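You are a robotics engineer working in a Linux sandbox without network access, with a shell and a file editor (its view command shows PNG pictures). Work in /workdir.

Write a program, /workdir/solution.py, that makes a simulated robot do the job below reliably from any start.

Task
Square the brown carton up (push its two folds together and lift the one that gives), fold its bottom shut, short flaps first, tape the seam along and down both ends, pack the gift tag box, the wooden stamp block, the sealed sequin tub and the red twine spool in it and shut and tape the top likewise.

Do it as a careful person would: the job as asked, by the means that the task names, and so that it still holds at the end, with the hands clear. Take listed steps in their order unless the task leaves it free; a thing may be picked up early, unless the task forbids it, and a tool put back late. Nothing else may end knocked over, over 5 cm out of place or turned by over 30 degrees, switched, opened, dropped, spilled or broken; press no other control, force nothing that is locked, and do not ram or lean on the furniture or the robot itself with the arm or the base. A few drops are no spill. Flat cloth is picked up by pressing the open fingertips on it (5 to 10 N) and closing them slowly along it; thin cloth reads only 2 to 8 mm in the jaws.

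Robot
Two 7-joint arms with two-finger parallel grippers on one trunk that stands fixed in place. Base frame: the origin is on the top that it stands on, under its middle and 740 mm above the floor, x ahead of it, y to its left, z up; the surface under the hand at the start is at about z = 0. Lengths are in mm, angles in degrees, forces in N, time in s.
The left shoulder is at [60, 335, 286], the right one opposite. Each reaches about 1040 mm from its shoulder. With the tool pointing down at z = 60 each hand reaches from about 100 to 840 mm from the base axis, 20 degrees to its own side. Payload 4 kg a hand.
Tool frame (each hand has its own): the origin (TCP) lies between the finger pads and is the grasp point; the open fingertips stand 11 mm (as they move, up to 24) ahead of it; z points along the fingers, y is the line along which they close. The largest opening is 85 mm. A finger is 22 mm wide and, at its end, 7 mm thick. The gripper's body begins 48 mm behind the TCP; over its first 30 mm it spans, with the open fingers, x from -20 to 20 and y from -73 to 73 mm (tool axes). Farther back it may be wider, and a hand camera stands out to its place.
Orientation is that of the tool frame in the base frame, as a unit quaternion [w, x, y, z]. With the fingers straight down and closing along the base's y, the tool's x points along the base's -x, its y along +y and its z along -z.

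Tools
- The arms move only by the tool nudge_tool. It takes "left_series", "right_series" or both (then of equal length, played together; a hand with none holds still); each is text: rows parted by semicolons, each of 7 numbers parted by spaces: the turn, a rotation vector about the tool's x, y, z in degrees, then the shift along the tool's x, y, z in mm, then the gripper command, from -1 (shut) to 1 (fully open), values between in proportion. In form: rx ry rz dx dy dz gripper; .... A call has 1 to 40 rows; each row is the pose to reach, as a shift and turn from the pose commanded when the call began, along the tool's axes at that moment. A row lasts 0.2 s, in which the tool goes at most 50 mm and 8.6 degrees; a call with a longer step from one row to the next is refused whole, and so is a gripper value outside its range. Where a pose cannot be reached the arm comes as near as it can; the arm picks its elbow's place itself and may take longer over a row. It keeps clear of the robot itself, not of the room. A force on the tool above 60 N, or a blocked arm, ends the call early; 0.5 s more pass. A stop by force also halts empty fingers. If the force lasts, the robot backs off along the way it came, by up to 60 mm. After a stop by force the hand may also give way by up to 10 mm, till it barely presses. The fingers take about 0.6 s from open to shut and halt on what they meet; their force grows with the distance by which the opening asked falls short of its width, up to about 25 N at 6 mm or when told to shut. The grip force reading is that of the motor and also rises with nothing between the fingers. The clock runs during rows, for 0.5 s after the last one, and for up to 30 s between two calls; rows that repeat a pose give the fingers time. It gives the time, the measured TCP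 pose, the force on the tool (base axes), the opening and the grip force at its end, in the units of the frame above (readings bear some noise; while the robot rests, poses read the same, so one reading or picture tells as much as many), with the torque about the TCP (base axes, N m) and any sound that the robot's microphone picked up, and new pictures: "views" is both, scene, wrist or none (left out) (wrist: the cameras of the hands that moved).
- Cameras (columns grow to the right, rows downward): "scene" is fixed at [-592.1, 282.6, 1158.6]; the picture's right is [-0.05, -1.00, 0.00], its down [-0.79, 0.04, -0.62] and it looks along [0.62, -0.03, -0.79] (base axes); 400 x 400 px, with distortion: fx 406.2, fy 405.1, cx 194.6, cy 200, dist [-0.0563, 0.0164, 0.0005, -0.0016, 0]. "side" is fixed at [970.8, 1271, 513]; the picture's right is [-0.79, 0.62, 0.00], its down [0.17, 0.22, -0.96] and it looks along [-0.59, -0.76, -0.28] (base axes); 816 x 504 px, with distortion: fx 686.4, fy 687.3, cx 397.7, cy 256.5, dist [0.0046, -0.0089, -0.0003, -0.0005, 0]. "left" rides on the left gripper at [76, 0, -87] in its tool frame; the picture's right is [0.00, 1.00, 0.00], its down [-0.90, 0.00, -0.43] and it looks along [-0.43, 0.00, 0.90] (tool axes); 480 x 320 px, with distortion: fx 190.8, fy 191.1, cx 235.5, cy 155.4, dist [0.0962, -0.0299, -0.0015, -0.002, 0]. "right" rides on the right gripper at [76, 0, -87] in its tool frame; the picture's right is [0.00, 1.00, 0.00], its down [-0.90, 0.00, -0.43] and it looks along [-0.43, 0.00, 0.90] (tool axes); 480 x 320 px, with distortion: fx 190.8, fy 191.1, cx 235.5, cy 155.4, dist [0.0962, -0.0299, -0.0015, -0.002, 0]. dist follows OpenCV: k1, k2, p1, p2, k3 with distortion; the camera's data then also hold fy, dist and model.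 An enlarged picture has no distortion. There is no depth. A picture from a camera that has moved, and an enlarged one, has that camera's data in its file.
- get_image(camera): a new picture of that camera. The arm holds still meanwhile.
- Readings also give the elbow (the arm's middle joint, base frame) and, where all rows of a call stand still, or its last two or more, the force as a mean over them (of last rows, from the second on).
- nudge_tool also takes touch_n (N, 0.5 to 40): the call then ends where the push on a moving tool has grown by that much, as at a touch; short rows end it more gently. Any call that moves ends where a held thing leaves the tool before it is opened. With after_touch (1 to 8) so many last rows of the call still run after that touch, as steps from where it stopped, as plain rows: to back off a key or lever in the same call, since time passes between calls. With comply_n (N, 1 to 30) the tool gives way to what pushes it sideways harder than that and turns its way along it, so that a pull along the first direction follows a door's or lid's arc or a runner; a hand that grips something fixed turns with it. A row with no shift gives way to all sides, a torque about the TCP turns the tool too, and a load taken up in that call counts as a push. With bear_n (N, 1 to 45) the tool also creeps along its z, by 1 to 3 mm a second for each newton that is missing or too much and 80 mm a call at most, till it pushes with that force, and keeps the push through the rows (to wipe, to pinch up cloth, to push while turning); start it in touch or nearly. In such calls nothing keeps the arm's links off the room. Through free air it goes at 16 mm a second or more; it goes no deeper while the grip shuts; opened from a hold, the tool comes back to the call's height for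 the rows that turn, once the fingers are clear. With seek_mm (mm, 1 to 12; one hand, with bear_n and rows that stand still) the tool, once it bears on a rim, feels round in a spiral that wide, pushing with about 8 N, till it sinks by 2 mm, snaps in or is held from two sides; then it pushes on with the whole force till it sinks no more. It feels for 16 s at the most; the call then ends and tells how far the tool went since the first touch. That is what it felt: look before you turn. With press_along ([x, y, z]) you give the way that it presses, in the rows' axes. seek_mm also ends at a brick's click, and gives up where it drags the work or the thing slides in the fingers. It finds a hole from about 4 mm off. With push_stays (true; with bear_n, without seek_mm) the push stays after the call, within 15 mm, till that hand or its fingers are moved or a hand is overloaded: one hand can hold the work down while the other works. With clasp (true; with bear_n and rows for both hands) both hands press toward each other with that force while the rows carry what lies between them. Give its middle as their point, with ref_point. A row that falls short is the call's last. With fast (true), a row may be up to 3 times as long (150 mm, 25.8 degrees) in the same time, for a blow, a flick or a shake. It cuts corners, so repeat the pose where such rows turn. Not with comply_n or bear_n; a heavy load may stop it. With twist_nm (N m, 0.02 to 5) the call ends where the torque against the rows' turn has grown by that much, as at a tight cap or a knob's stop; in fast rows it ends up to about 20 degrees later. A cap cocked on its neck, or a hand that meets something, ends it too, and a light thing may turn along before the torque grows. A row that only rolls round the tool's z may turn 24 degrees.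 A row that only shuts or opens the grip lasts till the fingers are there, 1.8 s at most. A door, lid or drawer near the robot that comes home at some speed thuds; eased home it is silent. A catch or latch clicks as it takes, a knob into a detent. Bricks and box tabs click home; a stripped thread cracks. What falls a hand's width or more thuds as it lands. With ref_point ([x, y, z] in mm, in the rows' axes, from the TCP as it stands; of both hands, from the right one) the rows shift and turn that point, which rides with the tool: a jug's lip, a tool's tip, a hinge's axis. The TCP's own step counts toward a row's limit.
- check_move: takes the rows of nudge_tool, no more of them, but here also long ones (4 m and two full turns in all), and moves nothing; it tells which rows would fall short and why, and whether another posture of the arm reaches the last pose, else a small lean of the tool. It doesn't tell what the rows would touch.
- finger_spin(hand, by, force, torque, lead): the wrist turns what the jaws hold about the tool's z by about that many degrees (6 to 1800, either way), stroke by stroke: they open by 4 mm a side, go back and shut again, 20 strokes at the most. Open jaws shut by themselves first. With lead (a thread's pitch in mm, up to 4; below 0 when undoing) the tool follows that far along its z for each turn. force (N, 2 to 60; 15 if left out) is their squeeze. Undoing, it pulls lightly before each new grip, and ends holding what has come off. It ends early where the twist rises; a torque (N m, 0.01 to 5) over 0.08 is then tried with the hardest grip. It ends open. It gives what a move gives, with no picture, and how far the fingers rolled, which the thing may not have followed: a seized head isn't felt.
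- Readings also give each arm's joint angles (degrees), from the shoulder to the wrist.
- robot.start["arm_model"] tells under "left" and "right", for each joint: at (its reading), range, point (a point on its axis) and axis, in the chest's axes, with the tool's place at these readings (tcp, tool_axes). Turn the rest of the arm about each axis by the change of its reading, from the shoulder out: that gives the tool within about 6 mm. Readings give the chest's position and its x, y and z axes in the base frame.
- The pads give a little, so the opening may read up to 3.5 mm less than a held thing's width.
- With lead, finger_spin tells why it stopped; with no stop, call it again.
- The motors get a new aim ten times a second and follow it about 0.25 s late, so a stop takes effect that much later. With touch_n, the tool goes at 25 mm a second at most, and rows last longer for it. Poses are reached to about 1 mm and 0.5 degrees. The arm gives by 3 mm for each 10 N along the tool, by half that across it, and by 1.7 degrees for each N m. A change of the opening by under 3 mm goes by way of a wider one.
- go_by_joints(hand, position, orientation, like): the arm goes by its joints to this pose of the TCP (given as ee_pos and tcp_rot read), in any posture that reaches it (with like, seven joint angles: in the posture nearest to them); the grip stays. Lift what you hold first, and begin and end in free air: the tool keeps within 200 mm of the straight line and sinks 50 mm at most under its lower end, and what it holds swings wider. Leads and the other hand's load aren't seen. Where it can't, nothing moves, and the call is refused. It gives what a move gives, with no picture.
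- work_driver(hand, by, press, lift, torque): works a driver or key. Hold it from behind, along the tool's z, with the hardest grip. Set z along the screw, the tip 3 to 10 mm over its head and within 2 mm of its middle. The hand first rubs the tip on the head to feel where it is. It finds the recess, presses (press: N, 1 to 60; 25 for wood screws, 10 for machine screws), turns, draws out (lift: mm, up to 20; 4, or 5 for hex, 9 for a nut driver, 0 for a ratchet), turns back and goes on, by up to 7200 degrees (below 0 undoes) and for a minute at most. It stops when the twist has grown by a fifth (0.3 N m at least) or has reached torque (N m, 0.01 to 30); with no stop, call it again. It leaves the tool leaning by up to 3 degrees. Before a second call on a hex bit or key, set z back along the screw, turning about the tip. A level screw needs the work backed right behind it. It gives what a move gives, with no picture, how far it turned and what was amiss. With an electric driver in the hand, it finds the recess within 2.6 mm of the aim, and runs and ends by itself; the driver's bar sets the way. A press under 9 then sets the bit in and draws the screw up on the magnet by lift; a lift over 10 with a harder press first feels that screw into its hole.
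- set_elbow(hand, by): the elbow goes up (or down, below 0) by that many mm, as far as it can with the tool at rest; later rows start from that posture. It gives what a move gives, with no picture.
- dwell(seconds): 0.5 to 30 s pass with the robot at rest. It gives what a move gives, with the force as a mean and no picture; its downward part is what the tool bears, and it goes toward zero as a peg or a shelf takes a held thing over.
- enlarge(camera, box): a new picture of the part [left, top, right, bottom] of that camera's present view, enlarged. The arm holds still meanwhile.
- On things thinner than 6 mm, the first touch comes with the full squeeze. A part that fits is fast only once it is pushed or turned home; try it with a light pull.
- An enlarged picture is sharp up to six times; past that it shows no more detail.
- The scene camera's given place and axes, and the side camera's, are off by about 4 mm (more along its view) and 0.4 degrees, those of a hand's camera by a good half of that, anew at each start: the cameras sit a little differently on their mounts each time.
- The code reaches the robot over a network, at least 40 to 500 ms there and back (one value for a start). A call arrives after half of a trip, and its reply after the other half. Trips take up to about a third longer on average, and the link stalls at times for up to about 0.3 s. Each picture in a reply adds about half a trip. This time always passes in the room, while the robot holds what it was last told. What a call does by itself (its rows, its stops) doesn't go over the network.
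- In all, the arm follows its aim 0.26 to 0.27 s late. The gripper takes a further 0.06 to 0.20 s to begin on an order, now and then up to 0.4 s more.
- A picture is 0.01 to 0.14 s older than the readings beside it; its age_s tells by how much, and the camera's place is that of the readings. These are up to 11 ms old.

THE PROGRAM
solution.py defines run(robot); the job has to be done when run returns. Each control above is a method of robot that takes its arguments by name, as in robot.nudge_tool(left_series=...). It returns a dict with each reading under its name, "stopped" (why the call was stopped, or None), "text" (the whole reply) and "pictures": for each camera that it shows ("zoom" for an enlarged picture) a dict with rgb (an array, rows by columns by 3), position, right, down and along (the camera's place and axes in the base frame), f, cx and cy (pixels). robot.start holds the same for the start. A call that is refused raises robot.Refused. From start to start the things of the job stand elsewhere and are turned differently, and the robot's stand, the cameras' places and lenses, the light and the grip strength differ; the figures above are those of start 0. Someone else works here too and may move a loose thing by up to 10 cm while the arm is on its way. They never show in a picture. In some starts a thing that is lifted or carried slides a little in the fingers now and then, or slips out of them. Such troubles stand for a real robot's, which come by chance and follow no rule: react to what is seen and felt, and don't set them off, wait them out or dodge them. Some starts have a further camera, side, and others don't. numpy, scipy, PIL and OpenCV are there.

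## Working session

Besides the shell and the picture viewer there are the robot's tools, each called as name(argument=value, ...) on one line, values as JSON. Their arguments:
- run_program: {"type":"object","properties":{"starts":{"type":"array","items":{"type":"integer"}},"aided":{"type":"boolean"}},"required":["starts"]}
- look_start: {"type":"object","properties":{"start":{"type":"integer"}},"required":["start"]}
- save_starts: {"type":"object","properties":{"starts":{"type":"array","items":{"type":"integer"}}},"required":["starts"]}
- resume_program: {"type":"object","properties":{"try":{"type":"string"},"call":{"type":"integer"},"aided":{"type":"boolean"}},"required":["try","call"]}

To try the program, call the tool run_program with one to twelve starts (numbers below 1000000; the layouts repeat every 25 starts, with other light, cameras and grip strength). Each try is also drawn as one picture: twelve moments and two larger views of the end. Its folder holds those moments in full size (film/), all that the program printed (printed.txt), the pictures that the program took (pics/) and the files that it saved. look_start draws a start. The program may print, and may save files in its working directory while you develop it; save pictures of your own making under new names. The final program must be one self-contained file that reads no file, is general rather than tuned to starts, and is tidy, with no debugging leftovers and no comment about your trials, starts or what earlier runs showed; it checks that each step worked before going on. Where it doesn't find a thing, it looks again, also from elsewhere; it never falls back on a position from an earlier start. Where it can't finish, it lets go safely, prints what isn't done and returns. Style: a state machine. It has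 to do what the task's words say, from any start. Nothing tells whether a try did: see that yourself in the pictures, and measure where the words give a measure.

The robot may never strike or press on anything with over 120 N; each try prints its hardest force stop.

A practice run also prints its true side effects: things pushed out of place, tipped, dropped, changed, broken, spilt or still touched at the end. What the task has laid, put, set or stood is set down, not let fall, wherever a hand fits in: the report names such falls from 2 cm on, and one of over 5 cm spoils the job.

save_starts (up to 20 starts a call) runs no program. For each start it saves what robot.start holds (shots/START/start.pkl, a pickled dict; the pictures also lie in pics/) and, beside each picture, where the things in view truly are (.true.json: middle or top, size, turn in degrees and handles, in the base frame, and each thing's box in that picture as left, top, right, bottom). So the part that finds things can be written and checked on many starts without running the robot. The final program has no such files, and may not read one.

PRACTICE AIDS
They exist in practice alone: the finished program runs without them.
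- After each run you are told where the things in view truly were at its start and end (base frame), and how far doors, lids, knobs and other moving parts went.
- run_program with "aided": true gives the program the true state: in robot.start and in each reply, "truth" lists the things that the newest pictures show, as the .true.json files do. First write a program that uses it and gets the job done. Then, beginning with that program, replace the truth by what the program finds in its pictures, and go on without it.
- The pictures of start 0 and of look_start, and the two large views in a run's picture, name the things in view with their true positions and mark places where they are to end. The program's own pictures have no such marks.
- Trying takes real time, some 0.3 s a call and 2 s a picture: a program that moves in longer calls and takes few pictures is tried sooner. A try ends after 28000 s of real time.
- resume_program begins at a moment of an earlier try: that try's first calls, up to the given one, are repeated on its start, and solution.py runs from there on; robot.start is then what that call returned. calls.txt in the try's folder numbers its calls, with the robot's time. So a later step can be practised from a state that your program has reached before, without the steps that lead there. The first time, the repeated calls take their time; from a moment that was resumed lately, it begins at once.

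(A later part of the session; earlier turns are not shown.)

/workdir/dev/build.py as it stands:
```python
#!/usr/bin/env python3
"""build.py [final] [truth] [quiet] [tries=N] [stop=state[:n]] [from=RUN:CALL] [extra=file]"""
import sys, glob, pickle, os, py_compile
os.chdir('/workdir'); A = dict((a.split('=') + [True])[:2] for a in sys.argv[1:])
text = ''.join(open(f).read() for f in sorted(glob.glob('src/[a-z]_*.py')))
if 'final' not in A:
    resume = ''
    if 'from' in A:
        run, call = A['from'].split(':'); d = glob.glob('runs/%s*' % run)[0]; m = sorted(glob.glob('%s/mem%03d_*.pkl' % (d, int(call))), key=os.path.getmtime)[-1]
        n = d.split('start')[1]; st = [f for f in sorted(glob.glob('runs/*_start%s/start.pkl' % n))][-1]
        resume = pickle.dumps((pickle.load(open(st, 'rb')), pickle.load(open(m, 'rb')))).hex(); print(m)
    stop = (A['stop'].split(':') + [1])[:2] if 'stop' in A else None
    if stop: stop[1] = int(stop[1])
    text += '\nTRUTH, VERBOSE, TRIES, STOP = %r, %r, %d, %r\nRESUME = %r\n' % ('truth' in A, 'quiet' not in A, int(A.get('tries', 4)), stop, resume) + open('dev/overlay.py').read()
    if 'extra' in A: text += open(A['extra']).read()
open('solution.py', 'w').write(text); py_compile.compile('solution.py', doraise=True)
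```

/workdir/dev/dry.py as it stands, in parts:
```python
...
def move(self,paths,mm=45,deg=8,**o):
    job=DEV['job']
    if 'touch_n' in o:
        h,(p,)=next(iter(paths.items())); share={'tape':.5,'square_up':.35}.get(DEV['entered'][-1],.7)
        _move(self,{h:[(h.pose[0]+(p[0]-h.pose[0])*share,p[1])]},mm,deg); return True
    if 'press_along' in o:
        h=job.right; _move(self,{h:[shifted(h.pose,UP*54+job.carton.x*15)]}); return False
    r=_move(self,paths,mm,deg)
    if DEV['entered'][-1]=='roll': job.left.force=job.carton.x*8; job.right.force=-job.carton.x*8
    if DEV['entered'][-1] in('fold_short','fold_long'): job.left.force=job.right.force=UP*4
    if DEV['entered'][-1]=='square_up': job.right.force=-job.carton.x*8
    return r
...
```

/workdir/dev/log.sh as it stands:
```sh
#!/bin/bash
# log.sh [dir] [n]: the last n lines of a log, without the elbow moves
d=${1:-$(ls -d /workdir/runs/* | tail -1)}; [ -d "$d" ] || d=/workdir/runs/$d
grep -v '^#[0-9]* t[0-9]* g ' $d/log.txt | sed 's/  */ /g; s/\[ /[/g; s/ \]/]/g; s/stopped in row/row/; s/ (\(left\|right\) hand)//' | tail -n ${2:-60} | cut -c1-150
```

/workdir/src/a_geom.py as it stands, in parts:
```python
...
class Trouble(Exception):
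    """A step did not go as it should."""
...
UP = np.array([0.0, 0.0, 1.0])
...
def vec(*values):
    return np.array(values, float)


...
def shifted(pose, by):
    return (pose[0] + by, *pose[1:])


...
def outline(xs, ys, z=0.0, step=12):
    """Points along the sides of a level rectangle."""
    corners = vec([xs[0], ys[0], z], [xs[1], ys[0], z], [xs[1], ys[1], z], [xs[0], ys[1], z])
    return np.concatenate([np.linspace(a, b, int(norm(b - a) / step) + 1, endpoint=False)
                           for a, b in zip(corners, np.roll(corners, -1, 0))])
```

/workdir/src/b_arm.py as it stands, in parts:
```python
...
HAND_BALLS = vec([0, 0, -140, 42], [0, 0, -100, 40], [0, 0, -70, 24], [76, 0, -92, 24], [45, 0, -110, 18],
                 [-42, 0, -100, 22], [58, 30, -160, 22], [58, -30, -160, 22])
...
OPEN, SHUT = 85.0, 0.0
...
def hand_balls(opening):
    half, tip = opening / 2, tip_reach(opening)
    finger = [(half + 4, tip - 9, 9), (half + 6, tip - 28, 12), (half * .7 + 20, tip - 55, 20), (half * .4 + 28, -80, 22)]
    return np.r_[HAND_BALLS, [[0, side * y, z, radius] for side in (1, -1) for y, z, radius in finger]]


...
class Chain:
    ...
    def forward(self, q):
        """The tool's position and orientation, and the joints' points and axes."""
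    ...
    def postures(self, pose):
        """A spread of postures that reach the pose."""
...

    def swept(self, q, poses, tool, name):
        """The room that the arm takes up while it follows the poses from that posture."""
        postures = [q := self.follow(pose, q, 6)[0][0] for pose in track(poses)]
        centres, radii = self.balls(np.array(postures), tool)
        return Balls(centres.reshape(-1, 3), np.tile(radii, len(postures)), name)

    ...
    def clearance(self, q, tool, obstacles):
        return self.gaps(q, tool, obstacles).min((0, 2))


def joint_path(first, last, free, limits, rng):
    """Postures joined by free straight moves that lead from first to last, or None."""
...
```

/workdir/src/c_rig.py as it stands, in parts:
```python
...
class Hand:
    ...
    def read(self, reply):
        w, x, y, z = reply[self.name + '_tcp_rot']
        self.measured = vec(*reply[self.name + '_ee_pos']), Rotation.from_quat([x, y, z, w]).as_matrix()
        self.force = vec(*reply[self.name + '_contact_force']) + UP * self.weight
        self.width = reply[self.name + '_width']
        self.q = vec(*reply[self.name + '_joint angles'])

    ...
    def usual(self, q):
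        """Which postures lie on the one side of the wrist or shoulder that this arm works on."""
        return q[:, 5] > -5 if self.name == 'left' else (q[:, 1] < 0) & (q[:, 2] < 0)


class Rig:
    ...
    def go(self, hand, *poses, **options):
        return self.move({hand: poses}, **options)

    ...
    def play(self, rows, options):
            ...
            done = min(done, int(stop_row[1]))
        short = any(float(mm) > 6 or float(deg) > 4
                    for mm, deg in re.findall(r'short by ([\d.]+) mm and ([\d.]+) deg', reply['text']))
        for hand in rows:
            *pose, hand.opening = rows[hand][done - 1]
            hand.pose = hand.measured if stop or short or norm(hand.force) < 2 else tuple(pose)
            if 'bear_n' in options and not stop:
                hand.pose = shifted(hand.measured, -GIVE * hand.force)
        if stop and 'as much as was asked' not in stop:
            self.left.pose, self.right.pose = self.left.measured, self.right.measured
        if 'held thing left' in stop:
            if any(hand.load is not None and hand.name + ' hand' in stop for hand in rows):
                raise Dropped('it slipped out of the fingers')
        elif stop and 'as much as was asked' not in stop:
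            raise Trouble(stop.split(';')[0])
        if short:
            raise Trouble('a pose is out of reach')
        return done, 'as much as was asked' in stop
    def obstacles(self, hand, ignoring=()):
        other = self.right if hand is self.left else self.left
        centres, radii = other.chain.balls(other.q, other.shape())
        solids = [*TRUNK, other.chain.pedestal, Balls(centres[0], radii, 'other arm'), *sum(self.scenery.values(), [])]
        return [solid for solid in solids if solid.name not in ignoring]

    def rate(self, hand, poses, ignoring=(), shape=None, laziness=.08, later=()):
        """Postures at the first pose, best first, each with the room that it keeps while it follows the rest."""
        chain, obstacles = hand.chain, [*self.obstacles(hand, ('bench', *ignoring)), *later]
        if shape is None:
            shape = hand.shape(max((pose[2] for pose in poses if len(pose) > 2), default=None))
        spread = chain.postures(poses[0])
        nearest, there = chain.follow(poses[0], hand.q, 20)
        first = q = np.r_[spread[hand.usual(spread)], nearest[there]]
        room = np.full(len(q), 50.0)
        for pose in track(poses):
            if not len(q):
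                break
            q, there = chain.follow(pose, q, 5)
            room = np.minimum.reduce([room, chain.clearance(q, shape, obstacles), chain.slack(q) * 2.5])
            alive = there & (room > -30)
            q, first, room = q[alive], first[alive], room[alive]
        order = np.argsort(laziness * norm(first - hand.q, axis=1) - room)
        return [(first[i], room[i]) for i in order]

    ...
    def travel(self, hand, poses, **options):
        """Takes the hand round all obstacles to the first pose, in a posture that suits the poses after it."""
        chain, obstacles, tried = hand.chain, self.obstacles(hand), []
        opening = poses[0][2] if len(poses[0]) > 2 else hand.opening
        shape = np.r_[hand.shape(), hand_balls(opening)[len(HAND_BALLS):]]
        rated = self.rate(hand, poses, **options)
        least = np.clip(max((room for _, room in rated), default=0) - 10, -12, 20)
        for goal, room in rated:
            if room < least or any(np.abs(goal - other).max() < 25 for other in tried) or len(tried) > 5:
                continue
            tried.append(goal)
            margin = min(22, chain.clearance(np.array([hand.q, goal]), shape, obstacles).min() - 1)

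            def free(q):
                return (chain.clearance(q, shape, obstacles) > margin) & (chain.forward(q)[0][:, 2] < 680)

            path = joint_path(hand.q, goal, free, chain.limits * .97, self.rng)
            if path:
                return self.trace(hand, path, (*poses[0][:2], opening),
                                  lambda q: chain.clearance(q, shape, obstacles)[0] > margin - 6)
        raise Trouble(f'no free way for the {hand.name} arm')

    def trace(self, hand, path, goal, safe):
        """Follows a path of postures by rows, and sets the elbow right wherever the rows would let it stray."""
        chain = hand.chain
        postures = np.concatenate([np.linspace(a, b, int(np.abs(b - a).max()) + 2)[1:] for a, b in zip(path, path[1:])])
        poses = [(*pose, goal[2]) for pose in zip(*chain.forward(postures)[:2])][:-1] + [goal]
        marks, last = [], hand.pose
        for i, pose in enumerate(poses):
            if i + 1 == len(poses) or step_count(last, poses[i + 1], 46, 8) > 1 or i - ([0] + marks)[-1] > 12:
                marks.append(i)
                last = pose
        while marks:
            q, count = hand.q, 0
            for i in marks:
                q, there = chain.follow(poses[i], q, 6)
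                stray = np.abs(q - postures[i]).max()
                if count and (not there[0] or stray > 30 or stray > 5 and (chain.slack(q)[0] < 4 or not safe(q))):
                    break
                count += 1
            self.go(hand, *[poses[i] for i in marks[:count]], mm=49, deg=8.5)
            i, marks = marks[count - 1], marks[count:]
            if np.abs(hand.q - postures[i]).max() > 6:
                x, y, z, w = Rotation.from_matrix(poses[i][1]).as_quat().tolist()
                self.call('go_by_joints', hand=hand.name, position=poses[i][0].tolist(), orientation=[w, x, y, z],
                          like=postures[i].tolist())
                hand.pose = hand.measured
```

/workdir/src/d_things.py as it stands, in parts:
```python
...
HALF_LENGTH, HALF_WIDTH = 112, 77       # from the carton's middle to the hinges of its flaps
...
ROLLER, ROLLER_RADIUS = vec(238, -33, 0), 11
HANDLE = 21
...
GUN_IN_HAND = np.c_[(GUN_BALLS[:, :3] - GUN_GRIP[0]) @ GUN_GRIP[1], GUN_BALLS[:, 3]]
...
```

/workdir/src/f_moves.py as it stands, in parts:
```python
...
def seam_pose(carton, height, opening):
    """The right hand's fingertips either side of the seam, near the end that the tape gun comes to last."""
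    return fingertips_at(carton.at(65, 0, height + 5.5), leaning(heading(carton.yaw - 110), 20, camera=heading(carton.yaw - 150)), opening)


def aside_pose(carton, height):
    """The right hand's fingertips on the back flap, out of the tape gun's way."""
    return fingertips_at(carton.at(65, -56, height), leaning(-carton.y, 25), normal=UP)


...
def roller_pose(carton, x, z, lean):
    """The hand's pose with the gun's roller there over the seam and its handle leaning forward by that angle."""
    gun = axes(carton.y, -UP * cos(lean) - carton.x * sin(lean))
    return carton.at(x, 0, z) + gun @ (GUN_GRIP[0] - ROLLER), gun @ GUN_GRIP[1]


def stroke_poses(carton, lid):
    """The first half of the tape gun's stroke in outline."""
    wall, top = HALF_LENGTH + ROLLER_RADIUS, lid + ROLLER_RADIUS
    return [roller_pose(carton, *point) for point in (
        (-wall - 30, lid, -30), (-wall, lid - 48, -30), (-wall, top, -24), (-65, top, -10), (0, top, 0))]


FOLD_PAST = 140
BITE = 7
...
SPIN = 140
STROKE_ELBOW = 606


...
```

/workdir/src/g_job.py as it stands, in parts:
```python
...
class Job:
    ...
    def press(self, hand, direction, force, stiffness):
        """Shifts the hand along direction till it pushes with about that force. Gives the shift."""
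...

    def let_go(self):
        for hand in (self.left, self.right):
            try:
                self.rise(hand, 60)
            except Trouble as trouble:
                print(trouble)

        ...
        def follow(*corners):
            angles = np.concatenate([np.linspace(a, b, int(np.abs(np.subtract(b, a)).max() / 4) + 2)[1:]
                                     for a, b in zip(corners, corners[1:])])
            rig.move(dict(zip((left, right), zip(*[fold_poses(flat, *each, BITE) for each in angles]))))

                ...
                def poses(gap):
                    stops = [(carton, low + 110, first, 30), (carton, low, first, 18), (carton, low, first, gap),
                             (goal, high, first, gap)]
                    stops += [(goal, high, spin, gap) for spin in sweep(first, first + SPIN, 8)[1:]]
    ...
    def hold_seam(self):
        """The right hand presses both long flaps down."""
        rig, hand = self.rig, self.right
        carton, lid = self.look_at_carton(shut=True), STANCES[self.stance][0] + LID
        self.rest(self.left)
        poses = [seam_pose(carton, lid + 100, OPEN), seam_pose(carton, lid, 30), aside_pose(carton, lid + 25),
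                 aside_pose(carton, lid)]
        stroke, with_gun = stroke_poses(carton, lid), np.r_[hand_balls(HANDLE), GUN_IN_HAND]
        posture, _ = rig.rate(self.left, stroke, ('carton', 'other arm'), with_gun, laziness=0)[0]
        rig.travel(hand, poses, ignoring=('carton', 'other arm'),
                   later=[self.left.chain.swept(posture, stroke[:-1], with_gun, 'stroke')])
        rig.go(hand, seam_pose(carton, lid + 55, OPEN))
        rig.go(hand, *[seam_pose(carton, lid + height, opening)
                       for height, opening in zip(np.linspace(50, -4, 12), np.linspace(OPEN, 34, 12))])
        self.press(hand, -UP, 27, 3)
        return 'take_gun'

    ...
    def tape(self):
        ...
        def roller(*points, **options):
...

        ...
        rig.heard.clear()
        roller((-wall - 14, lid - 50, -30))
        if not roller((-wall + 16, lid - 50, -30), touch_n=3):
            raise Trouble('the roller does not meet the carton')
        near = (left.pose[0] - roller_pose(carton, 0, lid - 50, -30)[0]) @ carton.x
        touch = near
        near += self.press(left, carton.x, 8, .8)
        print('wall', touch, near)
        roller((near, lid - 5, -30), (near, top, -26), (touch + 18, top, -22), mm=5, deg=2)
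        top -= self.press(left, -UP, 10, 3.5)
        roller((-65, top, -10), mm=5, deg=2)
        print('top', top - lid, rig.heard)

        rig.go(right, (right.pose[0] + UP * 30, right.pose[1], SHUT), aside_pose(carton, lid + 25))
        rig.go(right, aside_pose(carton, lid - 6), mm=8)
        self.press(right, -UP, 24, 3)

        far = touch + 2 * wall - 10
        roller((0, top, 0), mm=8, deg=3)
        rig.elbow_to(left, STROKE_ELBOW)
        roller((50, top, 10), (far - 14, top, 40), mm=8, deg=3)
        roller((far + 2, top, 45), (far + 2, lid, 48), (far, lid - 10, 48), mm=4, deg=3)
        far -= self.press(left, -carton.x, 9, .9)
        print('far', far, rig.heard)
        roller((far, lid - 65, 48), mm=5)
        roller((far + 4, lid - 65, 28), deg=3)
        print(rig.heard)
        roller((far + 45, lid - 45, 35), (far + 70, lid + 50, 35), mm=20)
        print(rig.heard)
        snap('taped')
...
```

resume_program(try="054_start13", call=160, aided=true)

```text
start 13: the program ran to its end; ended at 487 s after 70 calls; force stops 0; side effects: order tray was pushed out of place; tape gun is still touched; picture: runs/057_start13/film.png
truly, at the start (base frame, mm): brown carton middle [113.0, 198.0, 2.0], turned -135.0 degrees; gift tag box middle [307.0, 579.0, 20.0], turned 48.0 degrees; brown carton inside top [82.0, 230.0, 79.0], turned -135.0 degrees; wooden stamp block middle [396.0, 427.0, 16.0], turned 41.0 degrees; sealed sequin tub middle [458.0, 497.0, 29.0], turned 45.0 degrees; red twine spool middle [375.0, 526.0, 34.0], turned -135.0 degrees; carton leaflet middle [325.0, -14.0, 133.0], turned -135.0 degrees; order tray middle [371.0, 515.0, 5.0], turned 45.0 degrees
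truly, at the end (base frame, mm): brown carton middle [375.0, 388.0, 127.0], turned -154.0 degrees; gift tag box middle [369.0, 629.0, 20.0], turned 60.0 degrees; brown carton inside top [409.0, 319.0, 171.0], turned -154.0 degrees; wooden stamp block middle [485.0, 497.0, 16.0], turned 52.0 degrees; sealed sequin tub middle [532.0, 577.0, 29.0], turned 56.0 degrees; red twine spool middle [446.0, 590.0, 34.0], turned -124.0 degrees; brown carton back bottom flap middle [420.0, 281.0, 177.0], turned to 90.0 degrees (shut 90.0, open 0.0); teal tape gun middle [421.0, 386.0, 368.0], turned -176.0 degrees; brown carton back wall middle [437.0, 247.0, 127.0], turned to 92.6 degrees (shut 90.0, open 0.0); brown carton front bottom flap middle [392.0, 353.0, 178.0], turned to 88.3 degrees (shut 90.0, open 0.0); brown carton left bottom flap middle [471.0, 351.0, 173.0], turned to 89.7 degrees (shut 90.0, open 0.0); brown carton right wall middle [305.0, 268.0, 127.0], turned to 87.4 degrees (shut 90.0, open 0.0); brown carton left wall middle [506.0, 366.0, 127.0], turned to 87.4 degrees (shut 90.0, open 0.0); brown carton back top flap middle [436.0, 248.0, 38.0], turned to 1.7 degrees (shut 90.0, open 0.0); brown carton right top flap middle [305.0, 268.0, 42.0], turned to -0.0 degrees (shut 90.0, open 0.0); brown carton left top flap middle [505.0, 366.0, 42.0], turned to 1.5 degrees (shut 90.0, open 0.0)
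truly, parts that move: brown carton front bottom flap turns from 90 (shut) to 0 (open) degrees: 52.8 at the start, 52.8 to 90.3 on the way, 88.3 at the end; brown carton left bottom flap turns from 90 (shut) to 0 (open) degrees: 87.6 at the start, 87.6 to 90 on the way, 89.7 at the end; brown carton right bottom flap turns from 90 (shut) to 0 (open) degrees: 87.6 at the start, 87.6 to 90 on the way, 89.7 at the end; brown carton back bottom flap turns from 90 (shut) to 0 (open) degrees: 53.1 at the start, 53.1 to 90.3 on the way, 90 at the end; brown carton right wall turns from 90 (shut) to 0 (open) degrees: 90.5 at the start, 87.4 to 90.5 on the way, 87.4 at the end; brown carton left wall turns from 90 (shut) to 0 (open) degrees: 90.5 at the start, 87.4 to 90.5 on the way, 87.4 at the end; brown carton back wall turns from 90 (shut) to 0 (open) degrees: 89.5 at the start, 89.5 to 92.6 on the way, 92.6 at the end; brown carton right top flap turns from 90 (shut) to 0 (open) degrees: -0 at the start, -0 to -0 on the way, -0 at the end
tape: the left hand meets nothing to press on
== over at call 230, t 487 tape
```

```bash
cd /workdir; dev/log.sh 057_start13 120 | tail -n +10; cat /tmp/d1.txt | cut -c1-200
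```

```text
#173 t360 n r [310.9 -30.5 365.] F [0.8 -0.5 0.3] w85 [-60 -41 -93 75 130 -74 58] 
#175 t362 n r [347.1 -36.4 379.5] F [0.3 -1. -0.8] w85 [-66 -40 -100 69 130 -73 50] 
#176 t364 n r [480. 53.3 296.3] F [0.3 -0.1 0.3] w85 [-113 -57 -119 30 111 -98 26] 
#178 t367 n r [482. 51.9 252.6] F [0. -0.1 0.2] w85 [-114 -55 -138 38 128 -88 29] 
#179 t371 n r [480.8 56.7 207.7] F [1.7 0.4 7.8] w33 [-112 -56 -138 47 127 -81 34] 
#180 t372 n r [481.4 56.7 204.7] F [0.1 1.7 10.2] w35 [-112 -56 -138 47 126 -80 34] 
#181 t375 n r [482.7 58.7 199.] F [3. 1.4 10.1] w35 [-112 -56 -139 48 128 -79 34] 
#182 t376 n r [482.7 58.3 198.6] F [1.1 2. 15.9] w36 [-112 -56 -139 48 127 -79 35] 
#183 t378 n r [482.7 57.3 198.5] F [0.6 1.9 21.5] w36 [-112 -56 -139 49 127 -78 35] 
#184 t379 n r [482.7 57.2 198.4] F [0.7 2.7 21.2] w36 [-112 -56 -139 49 127 -78 35] 
#185 t381 n r [482.7 56.9 198.3] F [0.2 1.2 25.] w36 [-112 -56 -139 49 127 -78 35] 
== take_gun at call 185, t 381
#186 t387 n l [329.6 0.5 481.3] F [-0.8 0.1 -0.9] w52 [-21 -28 -40 91 4 99 22] oF [0.3 2.3 23.2] 
#188 t394 n l [-166.9 -132.6 221.3] F [-0.1 0.1 -0.1] w52 [11 -90 -62 95 -51 83 -44] oF [0.6 1.2 23.5] 
#190 t396 n l [-166.7 -104.5 140.9] F [0.4 0. 0.1] w52 [11 -97 -68 100 -58 76 -45] oF [-0.1 1.1 24.] 
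#192 t398 n l [-166.5 -103.4 55.1] F [-0.4 -0.3 -0.1] w52 [13 -97 -86 101 -56 63 -56] oF [-0.2 1.6 23.3] 
#193 t400 n l [-166.7 -104.8 32.1] F [-0.9 0.1 0.4] w52 [13 -98 -88 100 -58 62 -58] oF [-0.5 1.1 22.9] 
#194 t402 n l [-166.6 -104.7 32.1] F [0.2 0.4 -0.1] w22 [13 -98 -88 100 -58 62 -58] oF [0.7 2.3 23.6] 
#195 t405 n l [-166. -104.6 190.6] F [0.3 -0.4 -0.3] w22 [13 -84 -76 99 -45 69 -50] oF [0.3 2.1 23.] 
== tape at call 195, t 405
#196 t415 n l [110.2 34.6 347.7] F [0.1 -0.2 0.7] w22 [-15 -81 -32 120 -42 80 -129] oF [-0.8 1.1 23.9] 
#197 t416 n l [134.1 29.4 343.] F [-0.5 0.4 -0.7] w22 [-18 -81 -29 122 -41 82 -136] oF [-0.6 0.6 23.2] 
#198 t417 n l [148.7 29.8 294.2] F [-0.8 -0.7 0.3] w22 [-17 -85 -31 131 -44 78 -134] oF [-0.2 1.2 23.7] 
#199 t419 n l [160.9 30.3 293.4] F [-1.3 0.1 0.5] w22 [-17 -84 -31 132 -44 76 -132] oF [-1.3 1.7 4.9] heard: rip | row 1: touch heard: rip | stopped i
#200 t420 n l [165.3 30.8 294.] F [-4. -0.1 -1.7] w22 [-17 -83 -30 133 -44 76 -131] oF [1.4 0. 6.1] 
#201 t422 n l [168.8 30.8 294.1] F [-6.1 0.3 0.5] w22 [-17 -82 -30 134 -44 75 -130] oF [2.4 0.3 5.6] 
#202 t424 n l [171.9 30.6 294.2] F [-4.6 -1.2 0.] w22 [-17 -82 -30 134 -43 75 -130] oF [1.8 0.9 7.1] 
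#203 t426 n l [175.4 30.9 294.1] F [-6.4 0.4 -0.2] w23 [-17 -81 -29 135 -43 74 -129] oF [3.2 0.2 6.4] 
#204 t427 n l [176.8 31.4 294.5] F [-7.2 -0.1 1.2] w23 [-17 -81 -29 135 -43 74 -129] oF [3.9 -0.5 6.] 
wall -125.07148233262073 -105.4121193601302
#205 t432 n l [201.7 32. 372.3] F [0.4 -0.4 0.4] w23 [-17 -67 -20 126 -37 76 -127] oF [3. -0.2 6.8] heard: rip, rip
#206 t433 n l [201.5 32.7 369.6] F [0.1 -0.8 0.3] w23 [-18 -68 -21 127 -38 76 -127] oF [2.7 0.1 7.4] 
#207 t435 n l [201.7 32.9 366.9] F [0.1 0. 0.] w23 [-18 -68 -21 127 -38 76 -127] oF [2.5 0.4 7.7] 
#208 t436 n l [201. 32.5 364.3] F [-2.9 -0.5 1.9] w23 [-17 -68 -21 128 -38 75 -127] oF [3.6 -0.2 6.9] 
#209 t437 n l [200.5 32. 362.2] F [-3.8 -0.1 1.8] w23 [-17 -68 -21 128 -38 75 -127] oF [3.2 -0.6 7.] 
#210 t439 n l [200.2 31.7 361.8] F [-4.5 -0.9 6.1] w23 [-17 -68 -21 128 -38 75 -127] oF [2.5 0.8 7.1] 
#211 t440 n l [200. 32. 361.7] F [-6.8 -1.4 7.2] w23 [-17 -68 -21 128 -38 75 -127] oF [3. -0.4 7.2] 
#212 t445 n l [280.1 35.9 383.4] F [-15.1 -0.5 19.] w23 [-13 -47 -6 129 -36 71 -117] oF [4.6 -0.2 7.5] 
top -3.142857142857139 ['rip', 'rip', 'rip']
#213 t447 n r [480.9 116.3 250.9] F [0.5 0.1 -0.3] w0 [-127 -57 -149 34 128 -95 94] 
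#214 t450 n r [480. 115.4 205.] F [-0.7 0.3 5.4] w0 [-126 -58 -149 40 129 -90 98] 
#215 t451 n r [480. 115.1 204.8] F [-4.1 1.6 13.] w0 [-125 -58 -149 40 129 -89 98] 
#216 t453 n r [480. 114.6 204.7] F [-4.9 1.6 18.6] w0 [-126 -58 -149 40 129 -90 98] 
#217 t454 n r [480. 114.6 204.6] F [-5.7 0.4 18.8] w0 [-126 -58 -149 39 128 -90 98] 
#218 t456 n r [480.1 114.6 204.6] F [-7.4 0.9 22.4] w0 [-126 -58 -149 40 128 -90 98] 
#219 t459 n l [377.9 41.6 381.] F [-12.8 -0.6 1.7] w26 [-9 -25 11 124 -35 72 -106] oF [9.1 0.9 17.4] 
#220 t462 s l [379.2 40.4 381.3] F [-11.7 -3. 0.1] w26 [59 -42 32 124 5 57 -162] oF [8.7 0.9 17.5] 
#221 t470 n l [623.4 53.2 355.] F [-0.7 0.6 0.] w22 [102 -55 96 81 1 85 -146] oF [6.4 2.1 18.8] heard: snap
#222 t473 n l [661.3 55.7 333.7] F [-0.1 0.4 -0.4] w22 [109 -62 102 70 1 93 -148] oF [6.6 2.8 19.2] 
#223 t475 n l [655.6 56.1 334.5] F [-0.4 -0.1 1.2] w22 [108 -62 102 71 0 93 -148] oF [5.6 2.3 18.3] 
#224 t477 n l [649.3 55.2 334.6] F [-0.1 0.1 0.1] w22 [108 -61 101 73 0 92 -148] oF [5.9 2.4 18.9] 
#225 t478 n l [643.8 54.9 334.2] F [0.1 -0.1 0.] w22 [107 -61 101 74 0 91 -148] oF [5.9 2.6 19.2] 
#226 t480 n l [637.1 54.7 334.7] F [0.1 0.4 0.1] w22 [106 -60 101 76 0 90 -148] oF [6. 1.6 18.2] 
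#227 t482 n l [631.7 54.9 334.4] F [-0.2 0.4 -0.5] w22 [106 -61 100 77 0 89 -149] oF [5.6 2.3 19.] 
#228 t483 n l [625.5 54.4 335.2] F [0.1 0.4 0.4] w22 [105 -60 99 79 0 88 -149] oF [5.2 2. 18.3] 
tape: the left hand meets nothing to press on
#229 t485 n l [625.3 54.5 395.2] F [0.2 0.1 0.6] w22 [106 -56 98 72 -4 94 -152] oF [5.7 2.1 18.7] 
#230 t487 n r [479.7 115.5 245.2] F [-0.6 0.6 -0.1] w0 [-127 -58 -150 32 130 -95 93] 
Given up. Done: []
== over at call 230, t 487 tape
12 cpu 8 flat [416.8  -1.1] 45.0 tray shift 276 ['== fold_short at call 71, t 141', 'short by 20 mm and 0 degrees left[100. -70.  70.  81.  21.  90. 191.]', 'tape: a pose is out of reach', 'Given up. 

2 cpu 9 flat [436.6 -20.8] 53.0 tray shift 176 ['== fold_short at call 75, t 149', 'short by 20 mm and 0 degrees left[100. -70.  71.  81.  21.  91. 192.]', 'tape: a pose is out of reach', 'Given up. D
   fold_long right room 50 t 15 calls 6 
24 cpu 9 flat [416.7  11. ] 45.0 tray shift 291 ['== fold_short at call 67, t 138', 'short by 20 mm and 0 degrees left[100. -70.  71.  81.  21.  90. 191.]', 'tape: a pose is out of reach', 'Given up. 

5 cpu 10 flat [416.8  19. ] 45.0 tray shift 353 ['== fold_short at call 73, t 148', 'short by 20 mm and 0 degrees left[100. -70.  71.  81.  21.  90. 192.]', 'tape: a pose is out of reach', 'Given up. 
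   square_up right room 11 t 3 calls 1 11 bracket ball 25 step 3/12 [ -89  -25 -165  106   -8   50  -27]
```

```bash
cd /workdir; python3 - <<'EOF'
s=open('src/c_rig.py').read()
s=s.replace('''        if stop and 'as much as was asked' not in stop:
            self.left.pose''','''        if stop:
            self.left.pose''')
open('src/c_rig.py','w').write(s)
s=open('src/f_moves.py').read()
s=s.replace('''    """The first half of the tape gun's stroke in outline."""''','''    """The whole stroke of the tape gun in outline."""''')
s=s.replace('''(-65, top, -10), (0, top, 0))]''','''(-65, top, -10), (0, top, 0),
        (50, top, 10), (wall - 10, top, 42), (wall, lid - 65, 48), (wall + 40, lid - 40, 35))]''')
open('src/f_moves.py','w').write(s)
s=open('src/g_job.py').read()
s=s.replace("stroke[:-1]","stroke[:4]")
s=s.replace("self.press(hand, -UP, 27, 3)","self.hold_down(hand, 24)")
s=s.replace("self.press(right, -UP, 24, 3)","self.hold_down(right, 24)")
s=s.replace('''    def let_go(self):''','''    def hold_down(self, hand, force):
        """Leaves the hand pressing down with that force while the other one works."""
        self.rig.go(hand, *[hand.pose] * 8, bear_n=force, press_along=(-UP @ hand.pose[1]).tolist(), push_stays=True)
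        if hand.force[2] < .6 * force:
            raise Trouble(f'the {hand.name} hand has no hold on the carton')

    def let_go(self):''')
open('src/g_job.py','w').write(s)
s=open('dev/dry.py').read()
s=s.replace("    if 'press_along' in o:","    if 'push_stays' in o: job.right.force=UP*24; return False\n    if 'press_along' in o:")
open('dev/dry.py','w').write(s)
EOF
python3 dev/build.py truth tries=1 stop=pack from=054_start13:160; (timeout 500 python3 dev/dry.py 12 2 24 5 > /tmp/d1.txt 2>&1 &) ; sleep 1
```

```text
runs/054_start13/mem160_hold_seam.pkl
```

resume_program(try="054_start13", call=160, aided=true)

```text
start 13: the program ran to its end; ended at 465 s after 57 calls; force stops 0; side effects: order tray was pushed out of place; tape gun is still touched; picture: runs/058_start13/film.png
truly, at the start (base frame, mm): brown carton middle [113.0, 198.0, 2.0], turned -135.0 degrees; gift tag box middle [307.0, 579.0, 20.0], turned 48.0 degrees; brown carton inside top [82.0, 230.0, 79.0], turned -135.0 degrees; wooden stamp block middle [396.0, 427.0, 16.0], turned 41.0 degrees; sealed sequin tub middle [458.0, 497.0, 29.0], turned 45.0 degrees; red twine spool middle [375.0, 526.0, 34.0], turned -135.0 degrees; carton leaflet middle [325.0, -14.0, 133.0], turned -135.0 degrees; order tray middle [371.0, 515.0, 5.0], turned 45.0 degrees
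truly, at the end (base frame, mm): brown carton middle [279.0, 321.0, 127.0], turned -137.0 degrees; gift tag box middle [350.0, 621.0, 20.0], turned 48.0 degrees; brown carton inside top [331.0, 264.0, 171.0], turned -137.0 degrees; wooden stamp block middle [438.0, 469.0, 16.0], turned 41.0 degrees; sealed sequin tub middle [500.0, 538.0, 29.0], turned 45.0 degrees; red twine spool middle [417.0, 568.0, 34.0], turned -135.0 degrees; teal tape gun middle [438.0, 362.0, 363.0], turned -139.0 degrees; brown carton left bottom flap middle [382.0, 313.0, 173.0], turned to 90.0 degrees (shut 90.0, open 0.0); brown carton back bottom flap middle [352.0, 232.0, 177.0], turned to 90.3 degrees (shut 90.0, open 0.0); brown carton back wall middle [378.0, 204.0, 127.0], turned to 92.5 degrees (shut 90.0, open 0.0); brown carton front bottom flap middle [305.0, 293.0, 177.0], turned to 90.3 degrees (shut 90.0, open 0.0); brown carton left wall middle [411.0, 338.0, 127.0], turned to 87.5 degrees (shut 90.0, open 0.0); brown carton left top flap middle [411.0, 338.0, 42.0], turned to 0.0 degrees (shut 90.0, open 0.0); brown carton back top flap middle [378.0, 204.0, 38.0], turned to 1.3 degrees (shut 90.0, open 0.0); brown carton right wall middle [247.0, 186.0, 127.0], turned to 87.5 degrees (shut 90.0, open 0.0); brown carton front top flap middle [279.0, 320.0, 38.0], turned to 1.1 degrees (shut 90.0, open 0.0)
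truly, parts that move: brown carton front bottom flap turns from 90 (shut) to 0 (open) degrees: 52.8 at the start, 52.8 to 90.4 on the way, 90.3 at the end; brown carton left bottom flap turns from 90 (shut) to 0 (open) degrees: 87.6 at the start, 87.6 to 90.1 on the way, 90 at the end; brown carton right bottom flap turns from 90 (shut) to 0 (open) degrees: 87.6 at the start, 87.6 to 90.3 on the way, 90 at the end; brown carton back bottom flap turns from 90 (shut) to 0 (open) degrees: 53.1 at the start, 53.1 to 90.3 on the way, 90.3 at the end; brown carton right wall turns from 90 (shut) to 0 (open) degrees: 90.5 at the start, 87.4 to 90.5 on the way, 87.5 at the end; brown carton left wall turns from 90 (shut) to 0 (open) degrees: 90.5 at the start, 87.4 to 90.5 on the way, 87.5 at the end; brown carton back wall turns from 90 (shut) to 0 (open) degrees: 89.5 at the start, 89.5 to 92.6 on the way, 92.5 at the end; brown carton right top flap turns from 90 (shut) to 0 (open) degrees: -0 at the start, -0 to -0 on the way, -0 at the end
tape: the left hand meets nothing to press on
== over at call 217, t 465 tape
```

```bash
cd /workdir; dev/log.sh 058_start13 150 | tail -n +12 | cut -c1-120; cat /tmp/d1.txt | cut -c1-200
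```

```text
#178 t370 n r [480.8 56.2 208.] F [2.5 -0.7 6.6] w32 [-112 -56 -138 47 127 -81 34] 
#179 t373 n r [482.7 55.8 197.3] F [0.9 0.1 21.] w40 [-112 -56 -138 48 126 -79 36] 
== take_gun at call 179, t 373
#180 t381 n l [-166.8 -135.3 220.2] F [-0.2 0.6 0.8] w52 [16 -73 -84 95 -29 67 -63] oF [-6.8 -0.8 23.2] 
#183 t385 n l [-166.8 -105.3 140.9] F [-0.1 0.1 0.9] w52 [13 -73 -98 100 -26 53 -71] oF [-7.2 -0.8 23.1] 
#184 t386 n l [-167.9 -104. 55.4] F [0.3 0.7 -0.5] w52 [11 -80 -106 100 -31 47 -76] oF [-7.3 -1.1 23.7] 
#185 t388 n l [-165.9 -104.1 31.4] F [0.3 -0.7 1.1] w52 [10 -81 -108 101 -33 45 -76] oF [-7.5 -1.1 23.9] 
#186 t390 n l [-165.8 -104.4 31.5] F [-0.4 -0.8 0.2] w22 [10 -81 -108 101 -33 44 -76] oF [-7.8 -0.8 23.3] 
#187 t393 n l [-166.9 -104.3 191.8] F [-0.8 0.3 -0.4] w22 [13 -68 -95 99 -22 56 -70] oF [-6.9 -1.9 23.1] 
== tape at call 187, t 393
#188 t399 n l [6. -103.6 394.3] F [0.1 0. 0.8] w22 [27 -54 -40 108 -31 83 -129] oF [-6.5 -1.4 23.4] 
#190 t404 n l [133.4 29.2 342.8] F [0.3 -0.4 0.2] w22 [-24 -84 -23 123 -44 88 -130] oF [-5.2 -1. 23.1] 
#192 t407 n l [148.6 29.8 294.3] F [-0.9 -0.2 -0.2] w22 [-14 -83 -35 130 -42 74 -139] oF [-6.4 -0.8 23.7] 
#193 t409 n l [160.9 30.1 294.] F [-0.3 0.7 0.1] w22 [-13 -81 -34 132 -42 72 -137] oF [-5.5 -0.7 22.8] heard: rip | row 
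#194 t410 n l [164.8 30.2 293.3] F [-5.7 -1. 0.2] w22 [-13 -81 -34 133 -42 72 -136] oF [-3.2 -1.3 23.4] 
#195 t412 n l [166.7 30.4 293.4] F [-7. -0.8 0.4] w22 [-13 -80 -33 133 -42 71 -136] oF [-2.5 -1. 24.1] 
wall -125.0119706938967 -116.13811029480668
#196 t417 n l [202.9 32.5 371.1] F [-0.6 0.5 -0.4] w22 [-13 -66 -23 127 -35 72 -132] oF [-2.4 -0.6 23.9] heard: rip, rip
#197 t418 n l [203.2 32. 368.4] F [-0.7 1.1 0.3] w22 [-13 -66 -23 127 -35 72 -132] oF [-1.8 -0.8 22.2] 
#198 t420 n l [202.3 32. 366.4] F [-1.1 0.4 3.9] w22 [-13 -67 -23 127 -35 71 -132] oF [-1.3 -1.6 22.1] 
#199 t421 n l [201.9 31.8 365.7] F [-1.3 -0.3 5.1] w22 [-13 -67 -24 127 -35 71 -132] oF [-3.3 -1.3 22.8] 
#200 t423 n l [202.7 32.2 365.2] F [-1.7 -0.1 8.1] w22 [-13 -67 -24 128 -35 71 -132] oF [-1.3 -0.7 22.5] 
#201 t427 n l [284.1 36.9 385.3] F [-1.3 -0.9 10.2] w22 [-9 -48 -8 128 -32 67 -122] oF [-2. -0.6 23.2] heard: rip, rip
top 2.1142857142856997 ['rip', 'rip', 'rip', 'rip', 'rip']
#202 t428 n r [480.3 63.1 204.8] F [0. 1.3 -0.3] w0 [-113 -56 -136 46 124 -82 40] oF [-0.6 -0.3 2.6] row 4: the held thi
#203 t431 n r [479.1 115.2 231.] F [-0.8 0.3 0.5] w0 [-126 -58 -146 35 126 -94 95] 
#204 t432 n r [479.8 115.3 205.] F [-1.3 0.4 5.7] w0 [-124 -59 -145 39 126 -91 98] 
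#205 t435 n r [479.9 114.5 204.3] F [-5.7 1.4 24.4] w0 [-124 -58 -144 40 125 -90 99] 
#206 t438 n l [386.4 42.2 395.4] F [-3. 0.4 14.5] w22 [-4 -28 12 123 -32 68 -109] oF [-4.9 0.5 24.] heard: rip, rip
#207 t441 s l [386.8 42.1 395.3] F [0.3 -1.7 13.4] w22 [50 -40 27 123 2 56 -155] oF [-4.9 0.3 24.1] 
#208 t448 n l [621.7 55.6 364.3] F [-1. -0.4 9.1] w22 [103 -55 97 79 -1 87 -147] oF [-4.7 -0.5 24.2] heard: rip, rip, ri
#209 t452 n l [661.5 57.3 340.9] F [3.4 0.1 19.2] w22 [110 -63 103 68 -2 95 -149] oF [-4.2 0.8 23.8] heard: rip
#210 t454 n l [655.1 56.5 340.5] F [2.1 0.6 20.2] w22 [109 -63 102 70 -2 94 -149] oF [-4.8 -0.4 23.5] heard: rip
#211 t456 n l [649.7 57. 340.3] F [2.1 -0.4 19.7] w22 [108 -62 102 71 -2 93 -149] oF [-3.5 -0.1 23.2] 
#212 t457 n l [643.5 56.4 340.3] F [2.5 -0.1 19.6] w22 [108 -62 101 73 -2 92 -150] oF [-4.9 0.7 24.8] 
#213 t459 n l [637.7 56.1 340.4] F [2.8 0.1 19.2] w22 [107 -62 101 74 -2 91 -150] oF [-4.8 0.1 24.6] heard: rip
#214 t461 n l [631.9 55.7 340.2] F [2.8 0.5 20.3] w22 [106 -62 100 76 -2 91 -150] oF [-4.1 0.3 23.7] 
#215 t462 n l [626.1 55.3 340.1] F [2.3 1. 20.2] w22 [106 -62 100 77 -2 90 -150] oF [-4.6 0.6 24.7] 
tape: the left hand meets nothing to press on
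#216 t464 n l [625.5 55.2 392.5] F [0.6 0.8 0.2] w22 [106 -56 98 73 -4 94 -152] oF [-4. -0.4 24.8] 
#217 t465 n r [481.6 115.2 244.4] F [0.1 0.2 0.4] w0 [-126 -59 -142 31 124 -97 93] 
Given up. Done: []
== over at call 217, t 465 tape
12 cpu 8 flat [416.8  -1.1] 45.0 tray shift 276 ['== fold_short at call 71, t 141', 'short by 20 mm and 0 degrees left[-192.  -42. -115.   78.  -62.  132.  -83.]', 'tape: a pose is out of reach', 'Giv

2 cpu 8 flat [436.6 -20.8] 53.0 tray shift 176 ['== fold_short at call 75, t 149', 'short by 20 mm and 0 degrees left[-192.  -41. -116.   78.  -62.  131.  -83.]', 'tape: a pose is out of reach', 'Give
   fold_long right room 50 t 15 calls 6 
24 cpu 7 flat [416.7  11. ] 45.0 tray shift 291 ['== fold_short at call 67, t 138', 'tape: no free way for the left arm', 'Given up. Done: []', '== over at call 129, t 270 tape']

5 cpu 16 flat [416.8  19. ] 45.0 tray shift 353 ['== fold_short at call 73, t 148', 'pack: no free way for the left arm', "Given up. Done: ['bottom']", '== over at call 206, t 446 pack']
   square_up right room 11 t 3 calls 1 11 bracket ball 25 step 3/12 [ -89  -25 -165  106   -8   50  -27]
   put_gun_back left room 50 t 20 calls 9 
   pack left room -14 t 0 calls 0 -14 other arm ball 6 step 19/25 [ 13  74  84  40 -91 101 -85]
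```

```bash
cd /workdir; python3 - <<'EOF'
s=open('src/c_rig.py').read()
s=s.replace("shape=None, laziness=.08, later=()):","shape=None, like=None, later=()):")
s=s.replace('''        spread = chain.postures(poses[0])
        nearest, there = chain.follow(poses[0], hand.q, 20)
        first = q = np.r_[spread[hand.usual(spread)], nearest[there]]
''','''        q, there = chain.follow(poses[0], hand.q if like is None else like, 20)
        spread = chain.postures(poses[0]) if like is None else q[:0]
        first = q = np.r_[spread[hand.usual(spread)], q[there]]
''')
s=s.replace("laziness * norm","0.08 * norm").replace("0.08 * norm",".08 * norm")
old=s[s.index("        chain, obstacles, tried = hand.chain"):s.index("    def trace(")]
new='''        chain, obstacles, goals = hand.chain, self.obstacles(hand), []
        opening = poses[0][2] if len(poses[0]) > 2 else hand.opening
        shape = np.r_[hand.shape(), hand_balls(opening)[len(HAND_BALLS):]]
        rated = self.rate(hand, poses, **options)
        least = np.clip(max((room for _, room in rated), default=0) - 10, -12, 20)
        for goal, room in rated:
            if room >= least and all(np.abs(goal - other).max() > 25 for other in goals):
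                goals.append(goal)
        for most, goal in itertools.product((22, 14, 8), goals[:4]):
            margin = min(most, chain.clearance(np.array([hand.q, goal]), shape, obstacles).min() - 1)

            def free(q):
                return (chain.clearance(q, shape, obstacles) > margin) & (chain.forward(q)[0][:, 2] < 680)

            path = joint_path(hand.q, goal, free, chain.limits * .97, self.rng)
            if path:
                return self.trace(hand, path, (*poses[0][:2], opening),
                                  lambda q: chain.clearance(q, shape, obstacles)[0] > margin - 6)
        raise Trouble(f'no free way for the {hand.name} arm')

'''
s=s.replace(old,new)
open('src/c_rig.py','w').write(s)
s=open('src/f_moves.py').read()
old=s[s.index("def stroke_poses"):s.index("FOLD_PAST =")]
new='''def stroke_poses(carton, lid):
    """The start of the tape gun's stroke: up the near end wall and onto the seam."""
    wall, top = HALF_LENGTH + ROLLER_RADIUS, lid + ROLLER_RADIUS
    return [roller_pose(carton, *point)
            for point in ((-wall - 30, lid, -30), (-wall, lid - 48, -30), (-wall, top, -24), (-65, top, -10))]


'''
s=s.replace(old,new).replace("STROKE_ELBOW = 606\n","STROKE_POSTURE, STROKE_ELBOW = vec(-10, -77, -37, 121, -34, 76, -150), 606\n")
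open('src/f_moves.py','w').write(s)
s=open('src/g_job.py').read()
old=s[s.index("        stroke, with_gun ="):s.index("        rig.go(hand, seam_pose(carton, lid + 55")]
new='''        stroke = self.left.chain.swept(STROKE_POSTURE, stroke_poses(carton, lid), np.r_[hand_balls(HANDLE), GUN_IN_HAND])
        rig.travel(hand, poses, ignoring=('carton', 'other arm'), later=[stroke])
'''
s=s.replace(old,new).replace("laziness=0)","like=STROKE_POSTURE)")
s=s.replace("        rig.go(right, (right.pose[0] + UP * 30, right.pose[1], SHUT), aside_pose(carton, lid + 25))",
"        rig.go(right, shifted(right.measured, UP * 15), (*shifted(right.measured, UP * 30), SHUT), aside_pose(carton, lid + 25))")
s=s.replace("far = touch + 2 * wall - 10","far = near + 2 * wall - 6")
s=s.replace("roller((far + 2, top, 45), (far + 2, lid, 48), (far, lid - 10, 48), mm=4, deg=3)","roller((far - 3, top, 45), (far, lid, 48), (far - 3, lid - 8, 48), mm=4, deg=3)\n        far -= 3")
s=s.replace("(touch + 18, top, -22)","(near + 9, top, -22)")
open('src/g_job.py','w').write(s)
s=open('src/b_arm.py').read()
s=s.replace("def swept(self, q, poses, tool, name):","def swept(self, q, poses, tool):").replace("len(postures)), name)","len(postures)), 'later')")
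open('src/b_arm.py','w').write(s)
EOF
python3 dev/build.py truth tries=1 stop=fold_short from=058_start13:187; (timeout 500 python3 dev/dry.py 12 2 24 3 > /tmp/d1.txt 2>&1 &) ; sleep 1
```

```text
runs/058_start13/mem187_tape.pkl
```

resume_program(try="058_start13", call=187, aided=true)

```text
start 13: the program ran to its end; ended at 704 s after 132 calls; force stops 0; side effects: order tray was pushed out of place; picture: runs/059_start13/film.png
truly, at the start (base frame, mm): brown carton middle [113.0, 198.0, 2.0], turned -135.0 degrees; gift tag box middle [307.0, 579.0, 20.0], turned 48.0 degrees; brown carton inside top [82.0, 230.0, 79.0], turned -135.0 degrees; wooden stamp block middle [396.0, 427.0, 16.0], turned 41.0 degrees; sealed sequin tub middle [458.0, 497.0, 29.0], turned 45.0 degrees; red twine spool middle [375.0, 526.0, 34.0], turned -135.0 degrees; carton leaflet middle [325.0, -14.0, 133.0], turned -135.0 degrees; order tray middle [371.0, 515.0, 5.0], turned 45.0 degrees
truly, at the end (base frame, mm): brown carton middle [375.0, 218.0, 52.0], turned -135.0 degrees; gift tag box middle [355.0, 306.0, 23.0], turned 45.0 degrees; wooden stamp block middle [359.0, 310.0, 51.0], turned -45.0 degrees; sealed sequin tub middle [261.0, 213.0, 32.0], turned 45.0 degrees; red twine spool middle [299.0, 251.0, 36.0], turned -135.0 degrees; brown carton back top flap middle [263.0, 322.0, 141.0], turned to 1.3 degrees (shut 90.0, open 0.0); brown carton front top flap middle [374.0, 219.0, 141.0], turned to 1.3 degrees (shut 90.0, open 0.0); brown carton right top flap middle [239.0, 192.0, 137.0], turned to -0.0 degrees (shut 90.0, open 0.0); brown carton left top flap middle [398.0, 350.0, 137.0], turned to 0.0 degrees (shut 90.0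, open 0.0); brown carton back wall middle [262.0, 323.0, 52.0], turned to 92.3 degrees (shut 90.0, open 0.0); brown carton right wall middle [239.0, 192.0, 52.0], turned to 87.7 degrees (shut 90.0, open 0.0); brown carton left wall middle [398.0, 350.0, 52.0], turned to 87.7 degrees (shut 90.0, open 0.0); brown carton right bottom flap middle [265.0, 220.0, 6.0], turned to 89.8 degrees (shut 90.0, open 0.0); brown carton back bottom flap middle [289.0, 296.0, 2.0], turned to 90.1 degrees (shut 90.0, open 0.0); brown carton front bottom flap middle [348.0, 245.0, 2.0], turned to 90.2 degrees (shut 90.0, open 0.0); brown carton left bottom flap middle [372.0, 322.0, 6.0], turned to 89.8 degrees (shut 90.0, open 0.0)
truly, parts that move: brown carton front bottom flap turns from 90 (shut) to 0 (open) degrees: 52.8 at the start, 52.8 to 90.4 on the way, 90.2 at the end; brown carton left bottom flap turns from 90 (shut) to 0 (open) degrees: 87.6 at the start, 87.6 to 90.1 on the way, 89.8 at the end; brown carton right bottom flap turns from 90 (shut) to 0 (open) degrees: 87.6 at the start, 87.6 to 90.3 on the way, 89.8 at the end; brown carton back bottom flap turns from 90 (shut) to 0 (open) degrees: 53.1 at the start, 53.1 to 90.3 on the way, 90.1 at the end; brown carton right wall turns from 90 (shut) to 0 (open) degrees: 90.5 at the start, 87.4 to 90.5 on the way, 87.7 at the end; brown carton left wall turns from 90 (shut) to 0 (open) degrees: 90.5 at the start, 87.4 to 90.5 on the way, 87.7 at the end; brown carton back wall turns from 90 (shut) to 0 (open) degrees: 89.5 at the start, 89.5 to 92.6 on the way, 92.3 at the end; brown carton right top flap turns from 90 (shut) to 0 (open) degrees: -0 at the start, -0 to -0 on the way, -0 at the end
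== over at call 319, t 704 fold_short
```

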